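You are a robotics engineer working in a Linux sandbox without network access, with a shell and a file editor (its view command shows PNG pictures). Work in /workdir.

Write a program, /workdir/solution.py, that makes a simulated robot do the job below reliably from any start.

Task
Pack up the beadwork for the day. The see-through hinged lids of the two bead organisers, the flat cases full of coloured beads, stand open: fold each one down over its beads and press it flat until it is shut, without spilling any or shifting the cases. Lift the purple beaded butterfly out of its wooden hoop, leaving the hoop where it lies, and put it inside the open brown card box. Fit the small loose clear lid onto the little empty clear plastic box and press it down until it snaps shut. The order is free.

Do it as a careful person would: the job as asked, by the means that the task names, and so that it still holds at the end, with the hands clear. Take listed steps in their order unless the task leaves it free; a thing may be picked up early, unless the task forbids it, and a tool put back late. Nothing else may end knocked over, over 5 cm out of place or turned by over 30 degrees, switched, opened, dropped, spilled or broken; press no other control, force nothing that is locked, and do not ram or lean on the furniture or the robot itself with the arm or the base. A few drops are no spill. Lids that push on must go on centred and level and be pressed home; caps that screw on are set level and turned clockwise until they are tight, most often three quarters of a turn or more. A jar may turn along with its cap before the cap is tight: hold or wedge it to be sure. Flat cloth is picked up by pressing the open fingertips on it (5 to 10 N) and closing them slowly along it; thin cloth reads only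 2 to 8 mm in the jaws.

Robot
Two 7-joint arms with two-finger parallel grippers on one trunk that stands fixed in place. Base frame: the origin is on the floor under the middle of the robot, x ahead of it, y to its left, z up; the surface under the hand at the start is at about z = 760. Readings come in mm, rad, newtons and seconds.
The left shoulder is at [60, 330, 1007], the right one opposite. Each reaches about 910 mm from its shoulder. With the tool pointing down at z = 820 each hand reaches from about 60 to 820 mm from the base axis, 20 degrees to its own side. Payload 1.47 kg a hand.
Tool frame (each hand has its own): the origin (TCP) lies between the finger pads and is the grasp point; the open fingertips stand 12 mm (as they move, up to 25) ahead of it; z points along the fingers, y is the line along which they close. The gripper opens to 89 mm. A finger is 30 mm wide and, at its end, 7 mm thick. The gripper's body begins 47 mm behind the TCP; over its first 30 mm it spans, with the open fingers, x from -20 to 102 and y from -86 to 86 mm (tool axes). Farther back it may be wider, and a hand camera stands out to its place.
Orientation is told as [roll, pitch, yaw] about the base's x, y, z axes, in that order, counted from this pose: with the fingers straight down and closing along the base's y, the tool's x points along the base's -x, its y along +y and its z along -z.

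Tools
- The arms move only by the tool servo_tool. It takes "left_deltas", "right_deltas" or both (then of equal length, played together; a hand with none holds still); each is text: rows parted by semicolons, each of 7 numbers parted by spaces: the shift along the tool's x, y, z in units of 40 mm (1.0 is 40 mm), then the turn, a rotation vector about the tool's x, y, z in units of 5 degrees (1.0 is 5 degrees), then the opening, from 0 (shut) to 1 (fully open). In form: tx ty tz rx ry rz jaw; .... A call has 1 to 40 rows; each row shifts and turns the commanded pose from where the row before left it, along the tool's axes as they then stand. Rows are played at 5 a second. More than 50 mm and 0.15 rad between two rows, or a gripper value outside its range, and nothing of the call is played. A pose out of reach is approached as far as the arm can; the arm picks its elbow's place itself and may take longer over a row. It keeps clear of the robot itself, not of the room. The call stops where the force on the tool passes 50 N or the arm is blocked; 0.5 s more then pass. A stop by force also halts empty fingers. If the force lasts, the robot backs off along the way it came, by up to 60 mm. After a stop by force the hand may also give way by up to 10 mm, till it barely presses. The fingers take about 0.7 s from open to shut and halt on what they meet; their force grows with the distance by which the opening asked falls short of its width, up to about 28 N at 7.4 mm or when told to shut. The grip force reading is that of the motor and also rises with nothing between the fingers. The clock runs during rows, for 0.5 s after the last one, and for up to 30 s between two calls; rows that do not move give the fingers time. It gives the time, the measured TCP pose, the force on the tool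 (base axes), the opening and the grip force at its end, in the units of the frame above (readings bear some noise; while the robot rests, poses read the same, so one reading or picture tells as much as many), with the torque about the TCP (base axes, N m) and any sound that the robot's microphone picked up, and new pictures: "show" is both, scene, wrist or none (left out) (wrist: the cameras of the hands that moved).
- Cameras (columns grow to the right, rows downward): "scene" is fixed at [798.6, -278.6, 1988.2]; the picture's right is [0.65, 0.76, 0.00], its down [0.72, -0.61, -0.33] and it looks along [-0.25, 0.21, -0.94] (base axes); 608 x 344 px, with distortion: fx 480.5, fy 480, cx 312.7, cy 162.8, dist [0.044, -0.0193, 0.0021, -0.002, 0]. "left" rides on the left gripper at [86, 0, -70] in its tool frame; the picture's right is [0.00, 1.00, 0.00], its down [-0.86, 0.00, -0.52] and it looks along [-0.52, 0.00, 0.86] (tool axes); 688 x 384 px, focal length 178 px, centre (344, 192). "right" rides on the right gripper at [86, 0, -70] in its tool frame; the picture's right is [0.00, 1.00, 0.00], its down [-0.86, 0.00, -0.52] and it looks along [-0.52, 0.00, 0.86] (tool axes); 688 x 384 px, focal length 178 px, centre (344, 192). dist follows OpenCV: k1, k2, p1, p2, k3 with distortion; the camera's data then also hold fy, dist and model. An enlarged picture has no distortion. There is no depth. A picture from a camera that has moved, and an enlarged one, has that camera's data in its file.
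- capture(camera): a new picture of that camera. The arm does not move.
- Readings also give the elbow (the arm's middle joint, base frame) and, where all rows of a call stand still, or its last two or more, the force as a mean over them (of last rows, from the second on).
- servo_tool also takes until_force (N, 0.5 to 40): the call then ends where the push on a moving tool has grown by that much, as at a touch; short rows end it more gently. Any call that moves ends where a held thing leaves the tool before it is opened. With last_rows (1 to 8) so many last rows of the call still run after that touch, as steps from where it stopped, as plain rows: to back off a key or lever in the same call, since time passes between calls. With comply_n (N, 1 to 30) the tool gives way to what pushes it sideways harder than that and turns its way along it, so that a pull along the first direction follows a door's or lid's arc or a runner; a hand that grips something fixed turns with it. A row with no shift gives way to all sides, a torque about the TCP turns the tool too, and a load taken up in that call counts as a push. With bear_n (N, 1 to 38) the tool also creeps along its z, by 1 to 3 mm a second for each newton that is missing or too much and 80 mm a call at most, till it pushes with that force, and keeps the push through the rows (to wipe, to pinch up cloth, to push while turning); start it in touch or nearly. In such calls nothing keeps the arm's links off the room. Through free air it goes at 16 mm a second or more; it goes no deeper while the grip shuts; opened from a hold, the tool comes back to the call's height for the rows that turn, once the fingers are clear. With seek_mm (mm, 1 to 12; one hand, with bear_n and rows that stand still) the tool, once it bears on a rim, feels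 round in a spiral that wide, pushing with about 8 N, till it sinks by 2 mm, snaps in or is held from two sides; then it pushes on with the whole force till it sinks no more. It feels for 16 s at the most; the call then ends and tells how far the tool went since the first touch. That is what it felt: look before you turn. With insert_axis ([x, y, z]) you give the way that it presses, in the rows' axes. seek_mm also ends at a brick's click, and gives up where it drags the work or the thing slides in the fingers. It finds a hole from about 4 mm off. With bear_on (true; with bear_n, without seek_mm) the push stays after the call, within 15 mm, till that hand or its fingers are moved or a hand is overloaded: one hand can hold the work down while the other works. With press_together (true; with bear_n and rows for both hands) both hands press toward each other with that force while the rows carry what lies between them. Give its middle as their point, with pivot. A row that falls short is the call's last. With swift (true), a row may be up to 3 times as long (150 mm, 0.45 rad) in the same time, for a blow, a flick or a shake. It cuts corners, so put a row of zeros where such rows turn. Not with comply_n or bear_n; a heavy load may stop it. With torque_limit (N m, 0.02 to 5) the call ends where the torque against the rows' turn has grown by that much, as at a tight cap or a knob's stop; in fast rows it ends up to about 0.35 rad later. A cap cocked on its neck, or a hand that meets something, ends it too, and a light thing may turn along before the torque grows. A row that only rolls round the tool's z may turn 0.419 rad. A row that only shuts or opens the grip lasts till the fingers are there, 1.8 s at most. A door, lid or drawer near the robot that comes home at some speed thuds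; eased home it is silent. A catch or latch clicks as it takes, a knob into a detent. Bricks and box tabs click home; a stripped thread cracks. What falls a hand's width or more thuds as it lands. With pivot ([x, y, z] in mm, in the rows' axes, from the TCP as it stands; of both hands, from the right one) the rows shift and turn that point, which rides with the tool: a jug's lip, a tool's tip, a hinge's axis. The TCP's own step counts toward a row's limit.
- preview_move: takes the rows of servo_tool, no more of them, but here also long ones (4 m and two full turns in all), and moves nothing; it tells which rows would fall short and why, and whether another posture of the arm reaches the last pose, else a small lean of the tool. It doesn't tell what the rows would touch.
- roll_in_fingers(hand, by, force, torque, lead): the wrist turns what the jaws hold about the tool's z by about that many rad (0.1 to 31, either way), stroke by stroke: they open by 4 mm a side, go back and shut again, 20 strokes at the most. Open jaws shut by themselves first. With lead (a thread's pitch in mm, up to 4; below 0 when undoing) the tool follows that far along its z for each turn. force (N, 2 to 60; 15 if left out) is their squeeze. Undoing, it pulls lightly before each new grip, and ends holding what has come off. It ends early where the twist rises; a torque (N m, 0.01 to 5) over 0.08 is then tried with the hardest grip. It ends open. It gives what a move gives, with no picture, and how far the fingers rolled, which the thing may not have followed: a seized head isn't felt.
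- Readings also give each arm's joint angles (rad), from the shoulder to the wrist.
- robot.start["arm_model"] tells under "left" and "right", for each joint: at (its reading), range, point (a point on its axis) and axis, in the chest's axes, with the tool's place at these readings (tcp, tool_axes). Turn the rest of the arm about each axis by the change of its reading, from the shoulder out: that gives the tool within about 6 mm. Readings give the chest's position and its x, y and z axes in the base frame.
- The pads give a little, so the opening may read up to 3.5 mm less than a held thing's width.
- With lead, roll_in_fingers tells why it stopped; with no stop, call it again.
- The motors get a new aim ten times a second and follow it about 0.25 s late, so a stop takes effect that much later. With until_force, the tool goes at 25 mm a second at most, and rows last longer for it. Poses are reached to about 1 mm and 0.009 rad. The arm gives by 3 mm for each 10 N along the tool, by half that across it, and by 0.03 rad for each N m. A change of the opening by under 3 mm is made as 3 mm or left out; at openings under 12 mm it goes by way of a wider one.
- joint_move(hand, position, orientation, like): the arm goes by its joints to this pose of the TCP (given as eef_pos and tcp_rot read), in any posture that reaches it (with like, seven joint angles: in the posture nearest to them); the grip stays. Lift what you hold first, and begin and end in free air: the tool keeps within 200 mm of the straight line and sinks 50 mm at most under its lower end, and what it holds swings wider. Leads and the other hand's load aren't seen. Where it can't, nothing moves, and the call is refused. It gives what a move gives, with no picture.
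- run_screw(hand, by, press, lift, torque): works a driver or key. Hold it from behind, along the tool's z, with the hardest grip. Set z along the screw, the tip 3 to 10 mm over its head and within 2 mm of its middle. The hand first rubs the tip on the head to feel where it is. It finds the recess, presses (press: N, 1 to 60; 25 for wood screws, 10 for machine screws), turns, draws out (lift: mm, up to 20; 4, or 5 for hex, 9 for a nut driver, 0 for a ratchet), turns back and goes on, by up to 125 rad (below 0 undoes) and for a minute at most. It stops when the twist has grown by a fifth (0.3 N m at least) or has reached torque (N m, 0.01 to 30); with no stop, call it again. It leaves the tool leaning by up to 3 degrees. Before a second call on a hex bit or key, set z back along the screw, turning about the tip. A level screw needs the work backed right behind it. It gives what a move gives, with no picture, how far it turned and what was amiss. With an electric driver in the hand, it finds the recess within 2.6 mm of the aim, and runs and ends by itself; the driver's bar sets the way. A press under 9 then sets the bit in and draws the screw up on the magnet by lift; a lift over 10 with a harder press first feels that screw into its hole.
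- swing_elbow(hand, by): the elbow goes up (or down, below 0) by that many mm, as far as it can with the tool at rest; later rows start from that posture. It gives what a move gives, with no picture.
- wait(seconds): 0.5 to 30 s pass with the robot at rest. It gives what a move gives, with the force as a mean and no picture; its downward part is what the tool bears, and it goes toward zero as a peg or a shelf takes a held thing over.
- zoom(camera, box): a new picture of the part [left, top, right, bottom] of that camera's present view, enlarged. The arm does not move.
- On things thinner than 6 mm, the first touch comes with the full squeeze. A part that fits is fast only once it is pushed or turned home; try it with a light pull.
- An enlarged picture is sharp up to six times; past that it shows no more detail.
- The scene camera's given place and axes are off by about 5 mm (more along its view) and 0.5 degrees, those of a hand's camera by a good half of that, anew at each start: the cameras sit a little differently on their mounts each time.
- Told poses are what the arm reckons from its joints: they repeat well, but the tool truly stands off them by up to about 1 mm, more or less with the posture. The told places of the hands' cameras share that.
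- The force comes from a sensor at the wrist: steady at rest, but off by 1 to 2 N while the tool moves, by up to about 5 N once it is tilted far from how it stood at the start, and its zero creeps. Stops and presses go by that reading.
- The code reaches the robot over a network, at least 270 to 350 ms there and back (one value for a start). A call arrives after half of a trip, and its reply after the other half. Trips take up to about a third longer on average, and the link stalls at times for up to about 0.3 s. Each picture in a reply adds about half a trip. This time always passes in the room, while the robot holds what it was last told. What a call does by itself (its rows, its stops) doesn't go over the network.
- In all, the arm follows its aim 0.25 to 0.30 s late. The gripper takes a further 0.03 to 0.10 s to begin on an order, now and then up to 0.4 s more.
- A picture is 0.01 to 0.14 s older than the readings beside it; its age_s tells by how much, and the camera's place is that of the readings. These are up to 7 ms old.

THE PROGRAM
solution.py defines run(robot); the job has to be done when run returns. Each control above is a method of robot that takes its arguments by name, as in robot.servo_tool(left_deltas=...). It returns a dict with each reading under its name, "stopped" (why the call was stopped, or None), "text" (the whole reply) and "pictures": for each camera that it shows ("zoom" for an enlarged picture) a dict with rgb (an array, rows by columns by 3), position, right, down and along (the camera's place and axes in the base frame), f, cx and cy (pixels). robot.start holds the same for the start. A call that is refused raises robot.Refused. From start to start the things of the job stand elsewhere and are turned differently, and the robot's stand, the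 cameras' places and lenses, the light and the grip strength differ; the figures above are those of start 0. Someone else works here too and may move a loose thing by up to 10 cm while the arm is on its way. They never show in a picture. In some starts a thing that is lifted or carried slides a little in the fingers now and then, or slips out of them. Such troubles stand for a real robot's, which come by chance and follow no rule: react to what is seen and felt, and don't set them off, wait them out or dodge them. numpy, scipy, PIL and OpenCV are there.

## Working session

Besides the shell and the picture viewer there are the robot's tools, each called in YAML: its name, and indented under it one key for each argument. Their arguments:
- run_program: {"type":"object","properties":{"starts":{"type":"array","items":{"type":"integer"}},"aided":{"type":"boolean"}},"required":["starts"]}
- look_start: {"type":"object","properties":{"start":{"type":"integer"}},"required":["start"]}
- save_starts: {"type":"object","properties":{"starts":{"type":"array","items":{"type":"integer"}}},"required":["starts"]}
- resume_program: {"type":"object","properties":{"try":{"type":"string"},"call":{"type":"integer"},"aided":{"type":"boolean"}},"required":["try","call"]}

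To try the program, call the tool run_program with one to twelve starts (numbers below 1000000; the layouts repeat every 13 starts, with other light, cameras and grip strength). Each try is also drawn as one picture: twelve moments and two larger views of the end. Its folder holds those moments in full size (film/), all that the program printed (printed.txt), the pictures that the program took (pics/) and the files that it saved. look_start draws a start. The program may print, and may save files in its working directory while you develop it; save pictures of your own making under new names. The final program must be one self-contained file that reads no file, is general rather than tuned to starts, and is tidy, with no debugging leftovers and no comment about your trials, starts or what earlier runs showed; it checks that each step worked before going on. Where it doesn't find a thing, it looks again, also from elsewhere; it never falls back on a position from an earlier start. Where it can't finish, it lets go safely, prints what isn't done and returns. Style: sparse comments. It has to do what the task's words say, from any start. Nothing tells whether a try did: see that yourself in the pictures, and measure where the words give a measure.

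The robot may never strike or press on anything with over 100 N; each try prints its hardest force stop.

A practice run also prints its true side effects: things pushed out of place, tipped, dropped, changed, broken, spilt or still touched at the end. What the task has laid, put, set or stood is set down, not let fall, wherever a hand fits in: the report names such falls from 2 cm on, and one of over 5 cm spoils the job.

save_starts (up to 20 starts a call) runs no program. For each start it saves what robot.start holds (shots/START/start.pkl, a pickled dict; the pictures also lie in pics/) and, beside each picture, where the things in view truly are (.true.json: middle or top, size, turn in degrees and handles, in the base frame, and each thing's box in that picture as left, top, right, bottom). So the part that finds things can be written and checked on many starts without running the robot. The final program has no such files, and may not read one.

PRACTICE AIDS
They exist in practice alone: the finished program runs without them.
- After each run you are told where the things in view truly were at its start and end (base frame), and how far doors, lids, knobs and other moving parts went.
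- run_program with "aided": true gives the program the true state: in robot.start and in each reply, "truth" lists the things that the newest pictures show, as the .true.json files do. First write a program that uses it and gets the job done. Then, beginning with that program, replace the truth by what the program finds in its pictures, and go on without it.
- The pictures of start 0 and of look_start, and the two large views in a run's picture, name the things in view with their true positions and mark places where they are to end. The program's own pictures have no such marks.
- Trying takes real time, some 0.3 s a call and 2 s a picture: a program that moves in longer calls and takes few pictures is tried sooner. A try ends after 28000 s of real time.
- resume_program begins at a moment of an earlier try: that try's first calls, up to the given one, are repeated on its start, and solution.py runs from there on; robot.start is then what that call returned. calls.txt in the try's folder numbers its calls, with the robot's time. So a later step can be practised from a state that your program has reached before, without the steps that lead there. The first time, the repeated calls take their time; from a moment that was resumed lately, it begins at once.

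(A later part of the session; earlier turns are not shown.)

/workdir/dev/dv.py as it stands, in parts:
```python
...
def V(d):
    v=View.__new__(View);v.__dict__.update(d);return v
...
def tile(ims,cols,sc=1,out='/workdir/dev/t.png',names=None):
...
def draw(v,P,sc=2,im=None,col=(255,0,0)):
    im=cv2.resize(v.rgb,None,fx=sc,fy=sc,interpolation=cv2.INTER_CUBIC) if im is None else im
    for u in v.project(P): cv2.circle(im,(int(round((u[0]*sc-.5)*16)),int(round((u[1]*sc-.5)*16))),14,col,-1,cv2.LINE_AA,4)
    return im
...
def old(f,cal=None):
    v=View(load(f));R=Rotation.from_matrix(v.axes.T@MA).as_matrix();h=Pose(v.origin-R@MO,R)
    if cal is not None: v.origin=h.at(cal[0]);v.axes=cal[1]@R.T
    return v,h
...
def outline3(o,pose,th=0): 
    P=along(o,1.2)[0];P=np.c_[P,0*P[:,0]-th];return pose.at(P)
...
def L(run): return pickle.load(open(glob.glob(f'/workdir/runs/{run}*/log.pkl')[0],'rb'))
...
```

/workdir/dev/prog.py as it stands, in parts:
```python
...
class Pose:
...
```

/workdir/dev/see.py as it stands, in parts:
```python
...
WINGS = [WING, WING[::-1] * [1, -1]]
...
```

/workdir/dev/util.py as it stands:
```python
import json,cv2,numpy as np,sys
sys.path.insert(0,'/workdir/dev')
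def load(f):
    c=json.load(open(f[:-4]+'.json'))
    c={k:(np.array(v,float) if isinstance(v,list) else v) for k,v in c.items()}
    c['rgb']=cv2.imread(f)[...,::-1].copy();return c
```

run_program:
  starts: [2,3,10]

```text
start 2: the program ran to its end; ended at 381 s after 184 calls; force stops 0; side effects: none; picture: runs/023_start2/film.png
truly, at the start (base frame, mm): cut bead organiser lid middle [659.0, -63.0, 831.0], turned to 91.0 degrees (shut 0.0, open 180.0); seed bead organiser lid middle [626.0, 239.0, 846.0], turned to 91.0 degrees (shut 0.0, open 180.0); beaded felt butterfly middle [778.0, 65.0, 777.0], turned -90.0 degrees; brown gift box top [377.0, 292.0, 761.0], turned -80.0 degrees; small findings box middle [336.0, -181.0, 769.0], turned -19.0 degrees; small findings box lid middle [430.0, -110.0, 763.0], turned -90.0 degrees; brown gift box middle [377.0, 292.0, 777.0], turned -80.0 degrees; tailor's chalk middle [562.0, -244.0, 763.0], turned -55.0 degrees; seed bead organiser middle [679.0, 190.0, 775.0], turned 47.0 degrees; black felt sheet middle [674.0, 102.0, 764.0], turned -90.0 degrees; cut bead organiser middle [698.0, -22.0, 775.0], turned 137.0 degrees
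truly, at the end (base frame, mm): cut bead organiser lid middle [697.0, -23.0, 786.0], turned to -0.0 degrees (shut 0.0, open 180.0); seed bead organiser lid middle [679.0, 190.0, 786.0], turned to -0.0 degrees (shut 0.0, open 180.0); beaded felt butterfly middle [369.0, 287.0, 764.0], turned -129.0 degrees; brown gift box top [376.0, 291.0, 761.0], turned -80.0 degrees; small findings box middle [334.0, -183.0, 769.0], turned -19.0 degrees; spray bottle trigger middle [348.0, -697.0, 935.0], turned to -0.0 degrees (shut 0.0, open 20.0); spray bottle middle [385.0, -697.0, 870.0], turned 0.0 degrees; rubber stamp middle [255.0, -690.0, 799.0], turned -10.0 degrees; order card middle [245.0, -575.0, 760.0], turned -93.0 degrees; brown gift box lid middle [370.0, -580.0, 767.0], turned -90.0 degrees; ink pad middle [249.0, -782.0, 766.0], turned -90.0 degrees; ink pad lid middle [323.0, -782.0, 762.0], turned to 180.0 degrees (shut 0.0, open 180.0); coral floss skein middle [495.0, 562.0, 767.0], turned -92.0 degrees; lilac floss skein middle [306.0, 824.0, 768.0], turned -101.0 degrees; teal floss skein middle [519.0, 560.0, 767.0], turned -89.0 degrees
truly, parts that move: cut bead organiser lid turns from 0 (shut) to 180 (open) degrees: 91 at the start, -0 to 91 on the way, -0 at the end; seed bead organiser lid turns from 0 (shut) to 180 (open) degrees: 91 at the start, -0 to 91 on the way, -0 at the end; ink pad lid turns from 0 (shut) to 180 (open) degrees: 180 at the start, 180 to 180 on the way, 180 at the end; iron heat dial turns from 0 (shut) to 270 (open) degrees: 0 at the start, 0 to 0 on the way, 0 at the end; hand vacuum power button slides from 0 (shut) to 2 (open) mm: -0 at the start, -0 to -0 on the way, -0 at the end; embroidery hoop thumbscrew turns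 from 0 (shut) to 1440 (open) degrees: -0 at the start, -0 to -0 on the way, 0 at the end; spinner turntable turns from 0 (shut) to 360 (open) degrees: 0 at the start, 0 to 0 on the way, 0 at the end; kitchen scale tare button slides from 0 (shut) to 2 (open) mm: -0 at the start, -0 to -0 on the way, -0 at the end
[498.  -76.7 763. ] 90.00 0.83
42 sight small lid [ 330.6 -182.8  763. ] 162.10 1.42
42 genuine small lid [ 331.3 -183.7  767.6   -0.    -0.2  161. ] 0.64 opacity 0.86
43 sight small lid [ 330.5 -183.   763. ] 161.82 1.39
43 genuine small lid [ 332.3 -181.1  763.1   -0.     0.   161.3] 0.31 opacity 0.83
43 sight small lid [ 429.5 -110.4  763. ] 90.05 1.23
43 genuine small lid [ 429.7 -110.1  763.1    0.     0.    90. ] 0.87 opacity 0.39
44 sight small lid [ 429.1 -110.3  763. ] 90.00 1.39
44 genuine small lid [ 427.4 -110.5  760.5   -0.3    0.    89.9] 0.74 opacity 0.58
45 sight small lid [ 429.1 -110.5  763. ] 89.98 1.37
45 genuine small lid [ 428.1 -110.1  762.2   -0.1    0.    89.7] 0.66 opacity 0.56
45 sight small lid [ 331.5 -186.9  763. ] 70.59 1.19
45 genuine small lid [ 333.3 -182.3  762.9    0.     0.1  161.6] 0.32 opacity 0.94
45 sight small lid [499.1 -77.6 763. ] 90.01 0.83
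46 candidates small lid [345.7 266.6] 0.85 [412.6 298.9] 0.92 [491.5 398.5] 0.77 [487.1 329.2] 0.77
47 sight small lid [349.4 258.9 763. ] 76.91 0.86
48 sight small lid [412.7 297.6 763. ] 174.99 0.94
48 genuine small lid [412.9 294.9 763.    0.    0.  174. ] 0.11 opacity 0.08
48 sight small lid [350. 259. 763.] 78.87 0.83
48 sight small lid [381.3 307.2 763. ] 145.03 0.72
49 sight small lid [412.3 297.7 763. ] 177.43 0.97
49 genuine small lid [409.2 295.1 762.8  -0.    0.  173.8] 0.16 opacity 0.21
50 sight small lid [412.3 297.3 763. ] 175.87 0.94
50 genuine small lid [408.7 294.8 763.1   0.   -0.  173. ] 0.14 opacity 0.24
50 sight small lid [343.5 264.1 763. ] 40.13 0.86
50 sight small lid [500.1 226.4 763. ] 89.70 0.83
51 candidates small lid [ 429.5 -108.5] 1.15 [ 332.8 -176.4] 1.42
52 sight small lid [ 430. -111.  763.] 89.93 1.33
52 genuine small lid [ 429.3 -111.2  763.1   -0.2    0.    91.5] 0.48 opacity 0.50
53 sight small lid [ 430. -111.  763.] 89.95 1.30
53 genuine small lid [ 428.8 -110.7  761.8   -0.1    0.    89.7] 0.64 opacity 0.49
54 sight small lid [ 430.3 -110.2  763. ] 89.99 1.37
54 genuine small lid [ 430.  -109.6  765.9    0.     0.1   89.9] 0.94 opacity 0.51
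54 table [ 430.7 -109.7  782.5]
54 gripped 43.20 23.90 [ 430.6 -109.7  784.4]
55 sight small box [ 336.5 -181.2  777.5] 160.91 1.45
55 genuine small box [ 336.2 -181.   779.1   -0.    -0.   161.2] 0.65 opacity 0.80
56 lid in hand [   0.5    0.    19.3 -180.    -0.4   -0. ] 1.00
56 hook 0.11 seated -2.43 [ 333.3 -182.2  799.4] [0.1, 0.9, 1.7]
56 heard snap
56 pressed -3.33 [0.4, 1.2, 2.2]
All done.

start 3: the program ran to its end; ended at 375 s after 158 calls; force stops 0; side effects: none; picture: runs/023_start3/film.png
truly, at the start (base frame, mm): cut bead organiser lid middle [709.0, -163.0, 831.0], turned to 91.0 degrees (shut 0.0, open 180.0); seed bead organiser lid middle [676.0, 139.0, 846.0], turned to 91.0 degrees (shut 0.0, open 180.0); beaded felt butterfly middle [828.0, -35.0, 777.0], turned -90.0 degrees; brown gift box top [408.0, 25.0, 761.0], turned 169.0 degrees; small findings box middle [288.0, -244.0, 769.0], turned 39.0 degrees; small findings box lid middle [480.0, -210.0, 763.0], turned -90.0 degrees; brown gift box middle [408.0, 25.0, 777.0], turned 169.0 degrees; tailor's chalk middle [612.0, -344.0, 763.0], turned -55.0 degrees
truly, at the end (base frame, mm): cut bead organiser lid middle [747.0, -123.0, 786.0], turned to -0.0 degrees (shut 0.0, open 180.0); seed bead organiser lid middle [728.0, 90.0, 786.0], turned to -0.0 degrees (shut 0.0, open 180.0); beaded felt butterfly middle [828.0, -35.0, 777.0], turned -90.0 degrees; brown gift box top [408.0, 25.0, 761.0], turned 169.0 degrees; small findings box middle [284.0, -242.0, 769.0], turned 39.0 degrees; order card middle [295.0, -675.0, 760.0], turned -93.0 degrees; rubber stamp middle [305.0, -790.0, 799.0], turned -10.0 degrees; brown gift box lid middle [420.0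, -680.0, 767.0], turned -90.0 degrees; lilac floss skein middle [356.0, 724.0, 768.0], turned -101.0 degrees; spray bottle middle [435.0, -797.0, 870.0], turned 0.0 degrees
truly, parts that move: cut bead organiser lid turns from 0 (shut) to 180 (open) degrees: 91 at the start, -0 to 91 on the way, -0 at the end; seed bead organiser lid turns from 0 (shut) to 180 (open) degrees: 91 at the start, -0 to 91 on the way, -0 at the end; iron heat dial turns from 0 (shut) to 270 (open) degrees: 0 at the start, 0 to 0 on the way, 0 at the end; embroidery hoop thumbscrew turns from 0 (shut) to 1440 (open) degrees: -0 at the start, -0 to -0 on the way, 0 at the end; light box power button slides from 0 (shut) to 2 (open) mm: -0 at the start, -0 to -0 on the way, -0 at the end; small hoop thumbscrew turns from 0 (shut) to 1440 (open) degrees: 0 at the start, 0 to 0 on the way, 0 at the end; kitchen scale tare button slides from 0 (shut) to 2 (open) mm: -0 at the start, -0 to -0 on the way, -0 at the end
all box [ 484.  -208.3  777.5   -0.     0.    89.9] 0.81 opacity 0.38
26 sight small box [ 483.9 -208.   777.5] 90.00 1.29
26 genuine small box [ 483.9 -208.   777.1   -0.    -0.    89.7] 0.50 opacity 0.38
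26 sight small box [ 549.8 -177.9  777.5] 90.04 0.82
26 sight small box [ 549.9 -130.   777.5] 90.00 0.76
27 sight small box [ 287.6 -245.   777.5] 39.47 1.45
27 genuine small box [ 287.6 -244.5  778.1    0.    -0.    39.2] 0.98 opacity 0.67
28 sight small lid [ 286.1 -239.   763. ] 39.38 1.44
28 genuine small lid [ 286.3 -236.5  762.6   -0.1    0.1   39.3] 0.66 opacity 0.69
29 sight small lid [ 286.1 -238.8  763. ] 39.48 1.40
29 genuine small lid [ 284.3 -238.   763.3    0.    -0.    39.5] 0.40 opacity 0.69
29 sight small lid [ 222.4 -279.3  763. ] 90.00 0.76
29 sight small lid [ 154.8 -324.7  763. ] 90.69 0.52
29 candidates small lid [ 278.9 -254.1] 1.31 [ 472.9 -217.7] 1.06
30 sight small lid [ 285.8 -238.8  763. ] 39.22 1.44
30 genuine small lid [ 286.1 -236.5  762.7   -0.1    0.1   39.2] 0.68 opacity 0.69
31 sight small lid [ 285.7 -238.8  763. ] 39.30 1.39
31 genuine small lid [ 284.  -237.9  763.2    0.    -0.    39. ] 0.40 opacity 0.69
31 sight small lid [ 222.4 -279.6  763. ] 89.99 0.77
31 sight small lid [ 154.1 -335.1  763. ] 88.85 0.51
32 sight small lid [ 479.4 -209.9  763. ] 89.98 1.30
32 genuine small lid [ 478.4 -208.7  761.    -0.1    0.4   89.9] 0.91 opacity 0.49
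33 sight small lid [ 479.7 -209.5  763. ] 89.98 1.12
33 genuine small lid [ 478.7 -206.7  760.4   -0.1    0.5   89.9] 0.65 opacity 0.38
33 table [ 479.  -206.5  782.2]
33 gripped 43.20 26.20 [ 479.  -206.7  784.4]
34 sight small box [ 287.9 -245.   777.5] 38.85 1.35
34 genuine small box [ 287.8 -244.4  778.7    0.     0.    39.2] 1.00 opacity 0.66
35 lid in hand [  3.5   0.   19.3 180.    0.    0.1] 0.68
35 hook -0.17 seated 0.24 [ 290.6 -240.2  802.1] [0.3, -0.7, 1.7]
36 sight small box [ 287.5 -240.7  777.5] 39.20 1.37
36 genuine small box [ 287.6 -240.3  778.8    0.     0.    39.1] 0.93 opacity 0.66
37 lid in hand [  1.2   0.   19.7 180.    3.3   0.1] 0.73
37 hook -1.24 seated -2.02 [ 287.7 -243.7  800.2] [0.0, -0.5, 3.3]
38 sight small box [ 285.1 -244.3  777.5] 39.02 1.42
38 genuine small box [ 285.  -243.8  778.9   -0.    -0.    39.1] 0.98 opacity 0.66
39 lid in hand [   3.5    0.    19.4 -180.    -0.1    0. ] 1.00
39 hook -0.25 seated -2.52 [ 287.5 -239.6  799.4] [0.0, -0.7, 1.0]
39 heard snap
39 pressed -3.72 [0.0, -0.8, 2.2]
Not done: put the butterfly in the card box

start 10: the program ran to its end; ended at 301 s after 130 calls; force stops 0; side effects: none; picture: runs/023_start10/film.png
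truly, at the start (base frame, mm): cut bead organiser lid middle [659.0, -163.0, 831.0], turned to 91.0 degrees (shut 0.0, open 180.0); seed bead organiser lid middle [626.0, 139.0, 846.0], turned to 91.0 degrees (shut 0.0, open 180.0); beaded felt butterfly middle [778.0, -35.0, 777.0], turned -90.0 degrees; brown gift box top [322.0, 100.0, 761.0], turned -176.0 degrees; small findings box middle [212.0, -161.0, 769.0], turned 104.0 degrees; brown gift box middle [322.0, 100.0, 777.0], turned -176.0 degrees; small findings box lid middle [430.0, -210.0, 763.0], turned -90.0 degrees; tailor's chalk middle [562.0, -344.0, 763.0], turned -55.0 degrees; seed bead organiser middle [679.0, 90.0, 775.0], turned 47.0 degrees; black felt sheet middle [674.0, 2.0, 764.0], turned -90.0 degrees
truly, at the end (base frame, mm): cut bead organiser lid middle [698.0, -123.0, 786.0], turned to -0.0 degrees (shut 0.0, open 180.0); seed bead organiser lid middle [679.0, 90.0, 786.0], turned to -0.0 degrees (shut 0.0, open 180.0); beaded felt butterfly middle [329.0, 89.0, 764.0], turned -43.0 degrees; brown gift box top [322.0, 100.0, 761.0], turned -176.0 degrees; small findings box middle [212.0, -161.0, 769.0], turned 104.0 degrees; order card middle [245.0, -675.0, 760.0], turned -93.0 degrees; brown gift box lid middle [370.0, -680.0, 767.0], turned -90.0 degrees; lilac floss skein middle [306.0, 724.0, 768.0], turned -101.0 degrees; rubber stamp middle [255.0, -790.0, 799.0], turned -10.0 degrees; coral floss skein middle [495.0, 462.0, 767.0], turned -92.0 degrees
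truly, parts that move: cut bead organiser lid turns from 0 (shut) to 180 (open) degrees: 91 at the start, -0 to 91 on the way, -0 at the end; seed bead organiser lid turns from 0 (shut) to 180 (open) degrees: 91 at the start, -0 to 91 on the way, -0 at the end; iron heat dial turns from 0 (shut) to 270 (open) degrees: 0 at the start, 0 to 0 on the way, 0 at the end; embroidery hoop thumbscrew turns from 0 (shut) to 1440 (open) degrees: -0 at the start, -0 to -0 on the way, 0 at the end; light box power button slides from 0 (shut) to 2 (open) mm: -0 at the start, -0 to -0 on the way, -0 at the end; kitchen scale tare button slides from 0 (shut) to 2 (open) mm: -0 at the start, -0 to -0 on the way, -0 at the end
.00
17 angle 24.00 rel -29.16
18 sight card box [322.9  98.9 795. ] 3.85 0.47
19 in hand [325.3  92.5 812.5  -0.1  -0.2  26.1] 0.04 [-1.   0.1 -0.6]
19 set down [328.8  93.6 767.7] True
20 sight butterfly [329.1  94.6 776. ] 28.36 1.65
22 butterfly [329.1  95.1 761.1   0.7  -1.4  28.5] 0.44
23 sight small box [ 212.4 -160.7  777.5] 105.37 1.43
23 genuine small box [ 212.1 -160.5  778.5    0.    -0.   104.2] 0.76 opacity 0.82
24 sight small lid [ 430.  -208.7  763. ] 89.99 1.28
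24 genuine small lid [ 428.9 -207.3  760.4   -0.1    0.2   90.1] 0.93 opacity 0.45
25 sight small lid [ 430.1 -208.8  763. ] 89.98 1.09
25 genuine small lid [ 429.5 -207.7  762.4   -0.3    0.2   89.6] 0.47 opacity 0.33
26 sight small lid [ 430.3 -208.7  763. ] 89.90 1.02
26 genuine small lid [ 429.9 -207.3  763.9   -0.     0.    90.5] 0.26 opacity 0.29
26 sight small lid [ 499.8 -203.2  763. ] 87.63 0.73
26 sight small lid [ 492.3 -298.8  763. ] 176.39 0.70
Trying to snap the small lid on: the small lid is no longer where it was.
27 sight small box [ 212.1 -161.   777.5] 104.62 1.44
27 genuine small box [ 211.5 -160.8  778.4    0.    -0.   104.4] 0.71 opacity 0.87
28 sight small lid [ 429.4 -208.8  763. ] 90.02 1.29
28 genuine small lid [ 428.3 -207.6  760.1   -0.3    0.1   90. ] 0.93 opacity 0.44
29 sight small lid [ 429.8 -208.5  763. ] 90.00 1.08
29 genuine small lid [ 429.4 -207.4  762.5   -0.2    0.2   89.8] 0.41 opacity 0.34
30 sight small lid [ 429.8 -208.8  763. ] 90.00 1.03
30 genuine small lid [ 429.8 -207.2  763.9    0.    -0.    90.2] 0.30 opacity 0.28
30 sight small lid [ 499.4 -202.8  763. ] 88.12 0.75
30 sight small lid [ 483.9 -278.9  763. ] 89.03 0.72
Trying to snap the small lid on: the small lid is no longer where it was.
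31 sight small box [ 212.8 -160.9  777.5] 104.68 1.44
31 genuine small box [ 212.3 -160.7  778.5    0.    -0.1  104.2] 0.68 opacity 0.87
32 sight small lid [ 429.8 -208.1  763. ] 89.98 1.29
32 genuine small lid [ 428.9 -207.1  760.3   -0.2    0.1   90. ] 0.91 opacity 0.44
33 sight small lid [ 429.4 -209.3  763. ] 89.99 1.08
33 genuine small lid [ 428.8 -206.2  760.6   -0.1    0.5   89.8] 0.57 opacity 0.38
34 sight small lid [ 429.4 -208.9  763. ] 90.00 1.02
34 genuine small lid [ 429.5 -207.1  763.5   -0.     0.    90.1] 0.41 opacity 0.30
34 sight small lid [ 498.8 -203.5  763. ] 88.58 0.70
34 sight small lid [ 482.6 -278.6  763. ] 88.65 0.70
Trying to snap the small lid on: the small lid is no longer where it was.
Not done: snap the small lid on
```

```bash
cd /workdir; for s in 2 3 10; do echo "=== $s"; grep -v "small\|candidates" runs/023_start$s/printed.txt | cut -c1-330 | awk 'NR<=48'; done; cd dev; python3 - <<'E'
from dv import *
a=L('023_start2');b=L('023_start10');c=L('023_start3')
tile([a[44]['rgb'],a[52]['rgb'],a[54]['rgb'],a[55]['rgb'],a[56]['rgb'],a[57]['rgb'],b[24]['rgb'],b[25]['rgb'],b[19]['rgb'],c[33]['rgb'],c[35]['rgb'],c[37]['rgb']],3,.8)
E
```

```text
=== 2
0 calibrate right 0.92 [-2.1  4.   5.4]
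1 calibrate right 0.92 [-2.1  4.   5.4]
2 calibrate right 0.92 [-2.1  4.   5.4]
3 calibrate right 0.92 [-2.1  4.   5.4]
4 sight long organiser [695.6 -22.7 783. ] 136.70 0.94
4 knuckles 0.04 0.76 [-0.7 -0.7  0. ]
5 sight long organiser [695.8 -22.8 783. ] 136.90 0.92
6 sight long organiser [696.  -23.3 783. ] 136.81 0.83
6 lid height 98 29.00
6 pressed True [-0.1  0.3 -2.3]
6 lid height 98 26.70
6 lid height 35 26.50
7 calibrate left 0.87 [-1.3  3.3 -1.7]
8 calibrate left 0.87 [-1.3  3.3 -1.7]
9 calibrate left 0.87 [-1.3  3.3 -1.7]
10 calibrate left 0.87 [-1.2  3.3 -1.7]
11 sight wide organiser [677.  191.7 783. ] 47.27 1.00
11 knuckles 0.02 0.82 [-0.7  0.7  0. ]
12 sight wide organiser [677. 193. 783.] 47.32 0.96
13 sight wide organiser [676.9 191.4 783. ] 47.66 0.82
13 lid height 128 28.90
13 pressed True [ 0.2  0.  -2.8]
13 lid height 128 26.20
13 lid height 35 25.90
14 sight card box [377.  291.7 795. ] 100.31 1.13
15 sight butterfly [783.6  69.1 776. ] 340.88 1.64
17 butterfly [783.8  69.1 777.7  -0.   -8.  -19.3] 0.50
18 relook 15.00 0 [783.2  69.  777.1  -0.1  -9.6 -19.6] 0.40
18 corner [ 5.5 -0.4  0.5] [0.6, -0.1, 0.5]
18 gripped 11.20 12.00
18 lifted 9.90 7.20
18 angle -156.00 rel -45.84
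19 sight card box [377.2 291.  795. ] 100.13 0.56
20 in hand [371.5 283.9 812.1   0.6  -0.3 -55.2] 0.06 [-0.1 -0.  -0.1]
20 set down [372.6 285.4 765.1] True
21 sight butterfly [376.  285.8 776. ] 302.83 1.72
23 butterfly [375.2 286.  763.5   1.6   0.6 -57.5] 0.49
54 table [ 430.7 -109.7  782.5]
54 gripped 43.20 23.90 [ 430.6 -109.7  784.4]
56 lid in hand [   0.5    0.    19.3 -180.    -0.4   -0. ] 1.00
56 hook 0.11 seated -2.43 [ 333.3 -182.2  799.4] [0.1, 0.9, 1.7]
56 heard snap
56 pressed -3.33 [0.4, 1.2, 2.2]
All done.
=== 3
0 calibrate right 1.00 [-0.8 -0.4  4.2]
1 sight long organiser [ 745.1 -122.7  783. ] 136.76 0.92
1 knuckles -0.01 0.74 [-0.7 -0.7  0. ]
2 sight long organiser [ 745.3 -124.5  783. ] 136.85 0.91
3 sight long organiser [ 745.8 -123.5  783. ] 136.78 0.81
3 lid height 98 28.90
3 pressed True [-0.7 -0.4 -2.6]
3 lid height 98 26.40
3 lid height 35 26.40
4 calibrate left 0.92 [ 3.9  1.4 -1.7]
5 calibrate left 0.92 [ 3.8  1.4 -1.8]
6 calibrate left 0.92 [ 3.9  1.4 -1.8]
7 calibrate left 0.92 [ 3.8  1.3 -1.8]
8 sight wide organiser [727.7  89.9 783. ] 47.18 0.99
8 knuckles 0.00 0.91 [-0.7  0.7  0. ]
9 sight wide organiser [727.5  91.1 783. ] 47.15 0.95
10 sight wide organiser [727.6  91.3 783. ] 47.42 0.83
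10 lid height 128 29.10
10 pressed True [-0.3  0.2 -2.8]
10 lid height 128 26.30
10 lid height 35 26.50
11 sight card box [407.6  24.1 795. ] 168.73 1.12
12 sight butterfly [833.3 -31.7 776. ] 340.94 1.64
14 butterfly [833.5 -31.5 778.7  -0.4  -7.6 -19. ] 0.54
Trying to put the butterfly in the card box: the butterfly is out of reach.
15 sight card box [407.6  23.8 795. ] 168.66 1.11
16 sight butterfly [833.1 -31.3 776. ] 340.77 1.63
18 butterfly [834.2 -33.7 785.7  -1.7  -9.8 -19.1] 0.52
Trying to put the butterfly in the card box: the butterfly is out of reach.
19 sight card box [408.1  23.9 795. ] 168.58 1.11
20 sight butterfly [832.7 -31.4 776. ] 340.84 1.63
22 butterfly [833.7 -32.4 780.7  -1.3  -7.5 -18.7] 0.57
Trying to put the butterfly in the card box: the butterfly is out of reach.
33 table [ 479.  -206.5  782.2]
33 gripped 43.20 26.20 [ 479.  -206.7  784.4]
35 lid in hand [  3.5   0.   19.3 180.    0.    0.1] 0.68
35 hook -0.17 seated 0.24 [ 290.6 -240.2  802.1] [0.3, -0.7, 1.7]
37 lid in hand [  1.2   0.   19.7 180.    3.3   0.1] 0.73
37 hook -1.24 seated -2.02 [ 287.7 -243.7  800.2] [0.0, -0.5, 3.3]
39 lid in hand [   3.5    0.    19.4 -180.    -0.1    0. ] 1.00
39 hook -0.25 seated -2.52 [ 287.5 -239.6  799.4] [0.0, -0.7, 1.0]
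39 heard snap
39 pressed -3.72 [0.0, -0.8, 2.2]
Not done: put the butterfly in the card box
=== 10
0 calibrate right 1.00 [1.4 0.1 1.7]
1 sight long organiser [ 695.7 -122.7  783. ] 136.69 0.92
1 knuckles 0.01 0.64 [-0.7 -0.7  0. ]
2 sight long organiser [ 695.1 -123.   783. ] 136.84 0.91
3 sight long organiser [ 695.3 -123.3  783. ] 136.77 0.83
3 lid height 98 27.60
3 heard thud
3 pressed True [ 0.   0.  -2.6]
3 lid height 98 25.10
3 lid height 35 25.00
4 calibrate left 0.93 [-3.7  3.1  1.5]
5 sight wide organiser [676.5  90.9 783. ] 47.27 0.99
5 knuckles 0.06 0.78 [-0.7  0.7  0. ]
6 sight wide organiser [676.6  92.1 783. ] 47.27 0.96
7 sight wide organiser [676.6  92.4 783. ] 47.75 0.83
7 lid height 128 28.30
7 pressed True [-0.6  0.1 -2.1]
7 lid height 128 26.10
7 lid height 35 26.20
8 sight card box [321.4  99.8 795. ] 3.79 1.12
9 sight butterfly [783.7 -31.1 776. ] 340.77 1.62
11 butterfly [784.2 -32.8 782.5   0.3  -8.  -19.2] 0.53
12 relook 25.00 0 [784.7 -32.6 781.5  -0.2  -9.7 -19.6] 0.30
Trying to put the butterfly in the card box: the butterfly is no longer where it was.
13 sight card box [321.4 100.1 795. ] 3.79 1.12
14 sight butterfly [783.9 -32.4 776. ] 340.63 1.60
16 butterfly [782.7 -31.4 777.9  -0.9  -9.2 -19. ] 0.53
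17 relook 25.00 0 [783.9 -32.1 777.7  -0.8  -9.6 -19.1] 0.40
17 corner [ 5.4 -0.4 -0.9] [0.1, 0.2, 0.3]
17 gripped 11.70 13.40
17 lifted 10.50 10.00
17 angle 24.00 rel -29.16
18 sight card box [322.9  98.9 795. ] 3.85 0.47
19 in hand [325.3  92.5 812.5  -0.1  -0.2  26.1] 0.04 [-1.   0.1 -0.6]
19 set down [328.8  93.6 767.7] True
20 sight butterfly [329.1  94.6 776. ] 28.36 1.65
22 butterfly [329.1  95.1 761.1   0.7  -1.4  28.5] 0.44
```

View /workdir/dev/t.png

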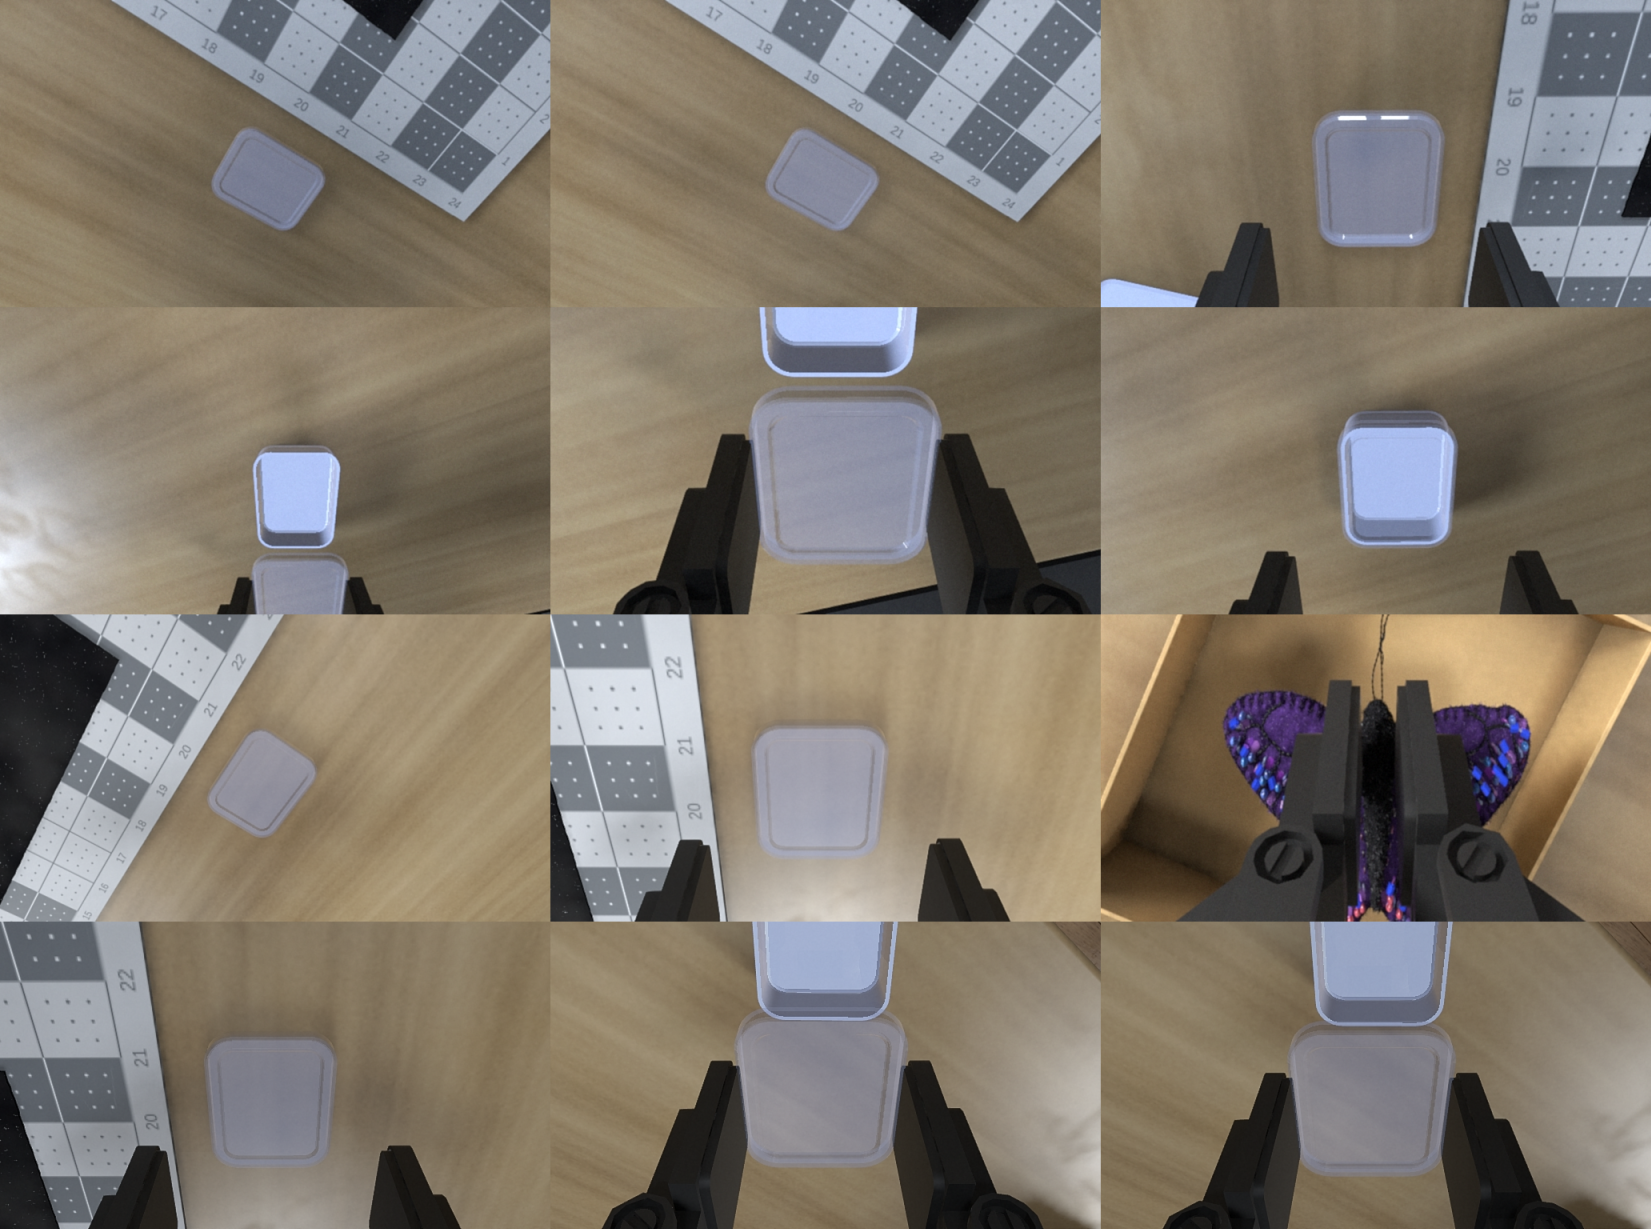

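```bash
cd /workdir/dev; cat > t12.py <<'E'
from dv import *
for s in (3,10):
    g=L(f'023_start{s}');fs=sorted(glob.glob(f'../runs/023_start{s}/pics/*zoom.png'));print(len(g),len(fs))
    out=[]
    for d,f in zip(g,fs):
        v,h=old(f);out.append(np.r_[h.p-d['p'],np.degrees(Rotation.from_matrix(h.R@d['R'].T).as_rotvec())])
    out=np.array(out);print(np.round(out[8:23],2))
g=L('023_start10');ims=[]
d=g[19];v=V(d);p=Pose(np.array([325.3,92.5,812.5]),Rotation.from_euler('xyz',[-.1,-.2,26.1],degrees=True).as_matrix())
ims.append(draw(v,outline3(WINGS,p),1.2))
g=L('023_start3')
for n,x in [((13,14),[833.5,-31.5,778.7,-.4,-7.6,-19]),((17,18),[834.2,-33.7,785.7,-1.7,-9.8,-19.1])]:
    p=Pose(np.array(x[:3]),Rotation.from_euler('xyz',x[3:],degrees=True).as_matrix())
    for k in n: ims.append(draw(V(g[k]),outline3(WINGS,p),1.2))
tile([ims[i] for i in (1,2,3,4,0)],2)
E
python3 t12.py
```

```text
41 41
[[-0.97  0.46 -0.   -0.01  0.07  0.05]
 [-1.16 -0.08  0.28 -0.08  0.03  0.03]
 [-1.2  -0.52  0.21 -0.04 -0.11 -0.01]
 [-0.78  0.23  0.11 -0.06  0.03 -0.04]
 [ 0.23 -1.   -0.87 -0.06  0.15  0.07]
 [-0.18 -1.23 -0.17 -0.13  0.02 -0.04]
 [-0.17 -1.18 -0.28 -0.11  0.    0.05]
 [-1.02  0.33  0.45 -0.12  0.02  0.06]
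 [-0.12 -1.33 -0.73 -0.04  0.02  0.02]
 [ 0.27 -1.13 -0.13 -0.14 -0.02 -0.07]
 [-1.32  1.95  0.47  0.03  0.05  0.22]
 [-1.01  0.21 -0.09 -0.03  0.04  0.04]
 [ 0.02 -1.06 -1.1  -0.08  0.02 -0.02]
 [ 0.01 -0.86  0.07 -0.07 -0.02 -0.  ]
 [-0.15  0.22 -0.21  0.01  0.05  0.06]]
35 35
[[-0.28 -0.2   0.37  0.14  0.11 -0.1 ]
 [ 0.09 -0.52 -0.16  0.03  0.02 -0.11]
 [ 0.26 -0.68 -1.51 -0.05  0.18 -0.12]
 [-1.37  2.12  0.28  0.2   0.02  0.19]
 [ 0.01 -0.49 -0.57  0.1   0.07 -0.05]
 [-0.78  0.04  0.38  0.06  0.07  0.03]
 [-0.03  0.13 -0.13  0.14  0.07  0.07]
 [ 0.23 -0.43 -0.32 -0.01  0.02 -0.05]
 [ 0.21 -0.57 -0.15  0.05  0.01 -0.05]
 [ 0.34 -0.44 -0.14  0.1   0.08 -0.07]
 [ 0.32 -0.41 -0.2   0.07  0.03 -0.05]
 [ 0.33 -0.39 -0.11  0.08  0.03 -0.05]
 [ 0.63 -0.74 -0.05 -0.02  0.02 -0.18]
 [ 0.27 -0.31 -0.29  0.03 -0.04 -0.14]
 [-0.11 -1.18 -0.13  0.04  0.09 -0.05]]
```

View /workdir/dev/t.png

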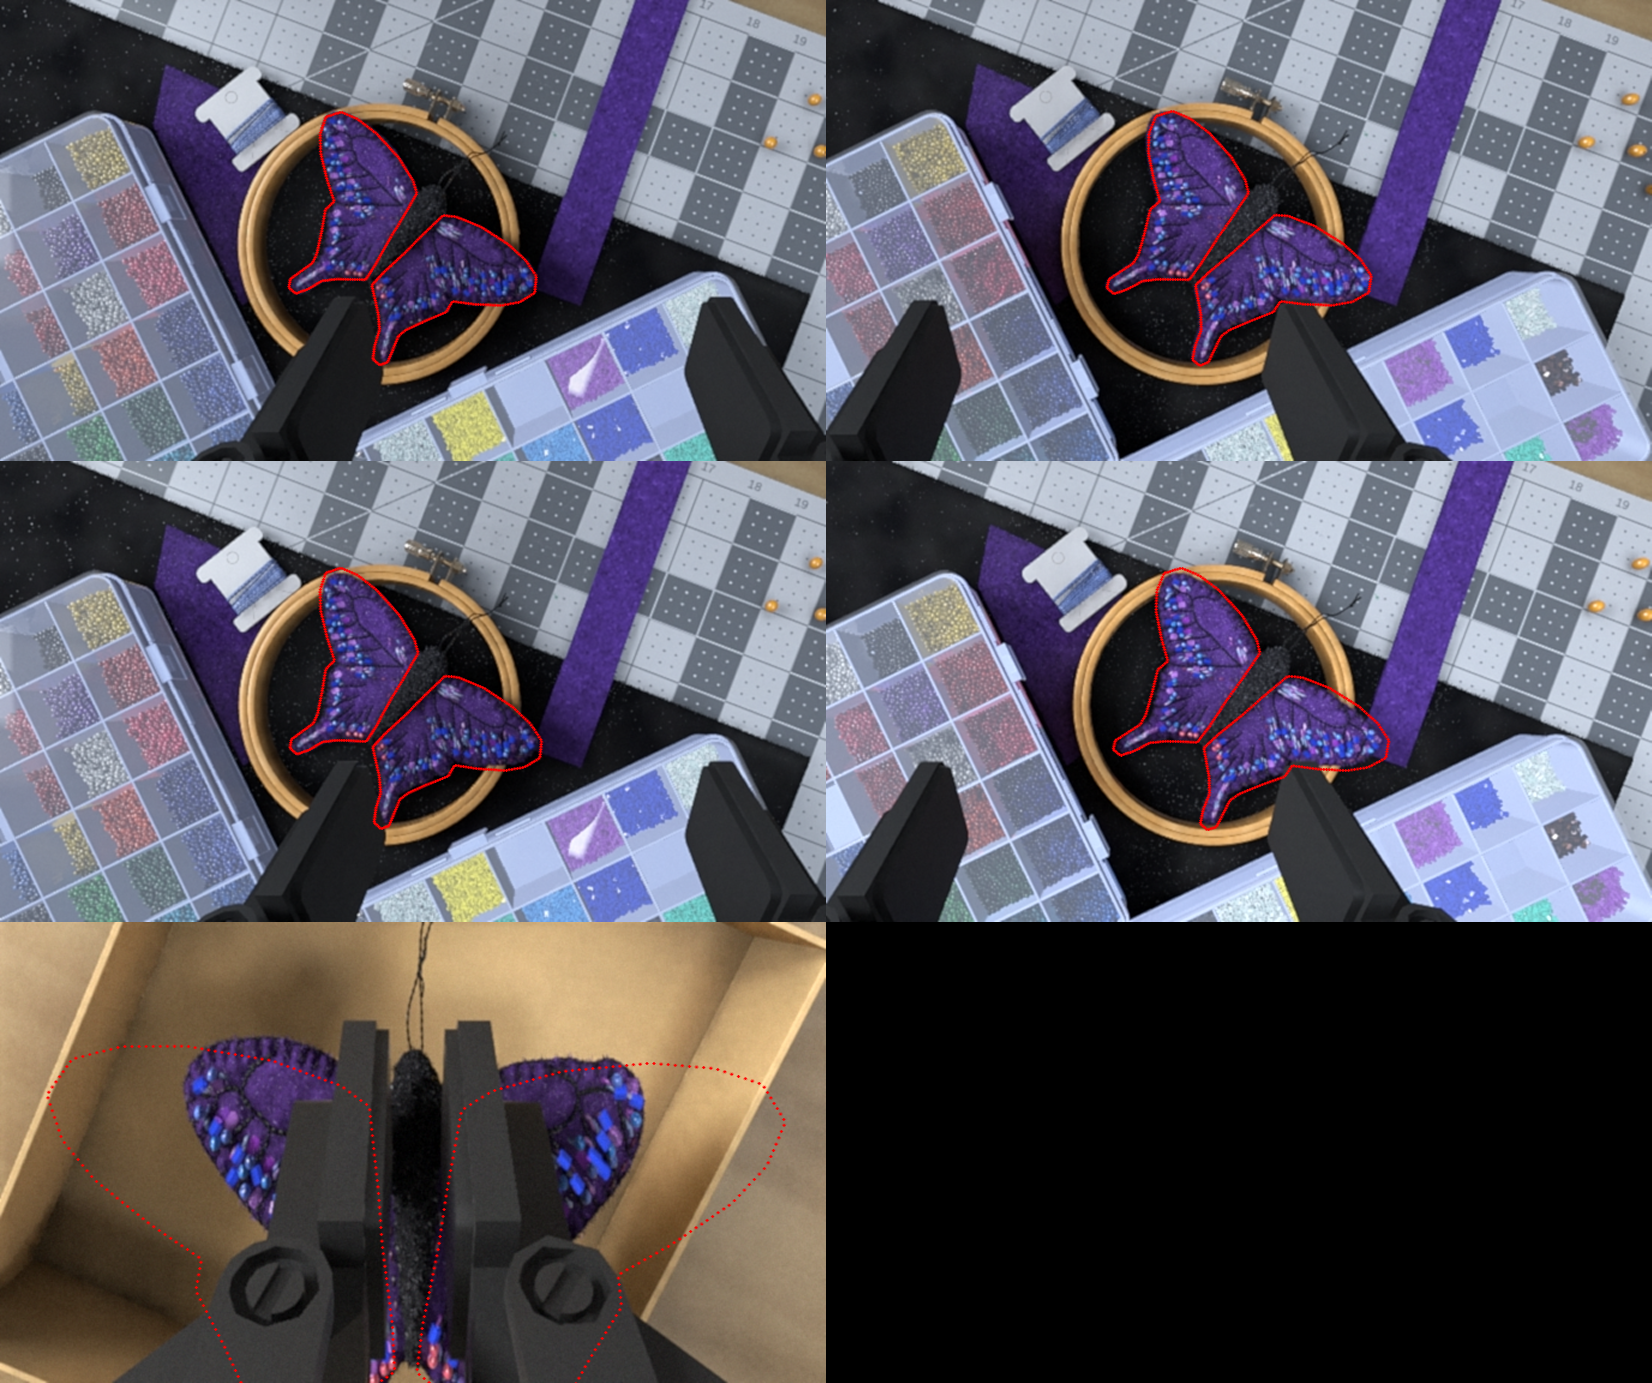

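```bash
cd /workdir/dev; ls ../runs/007_start2/pics | grep png | tr '\n' ' '; python3 - <<'E'
from dv import *
fs=sorted(glob.glob('../runs/007_start2/pics/*.png'))[-13:]
tile([cv2.imread(f)[...,::-1] for f in fs if 'scene' not in f],3,.8,names=[f[-14:] for f in fs if 'scene' not in f])
E
```

```text
048_left.png 049_zoom.png 052_left.png 053_zoom.png 054_left.png 056_left.png 056_scene.png 057_zoom.png 059_left.png 059_scene.png 060_zoom.png 
```

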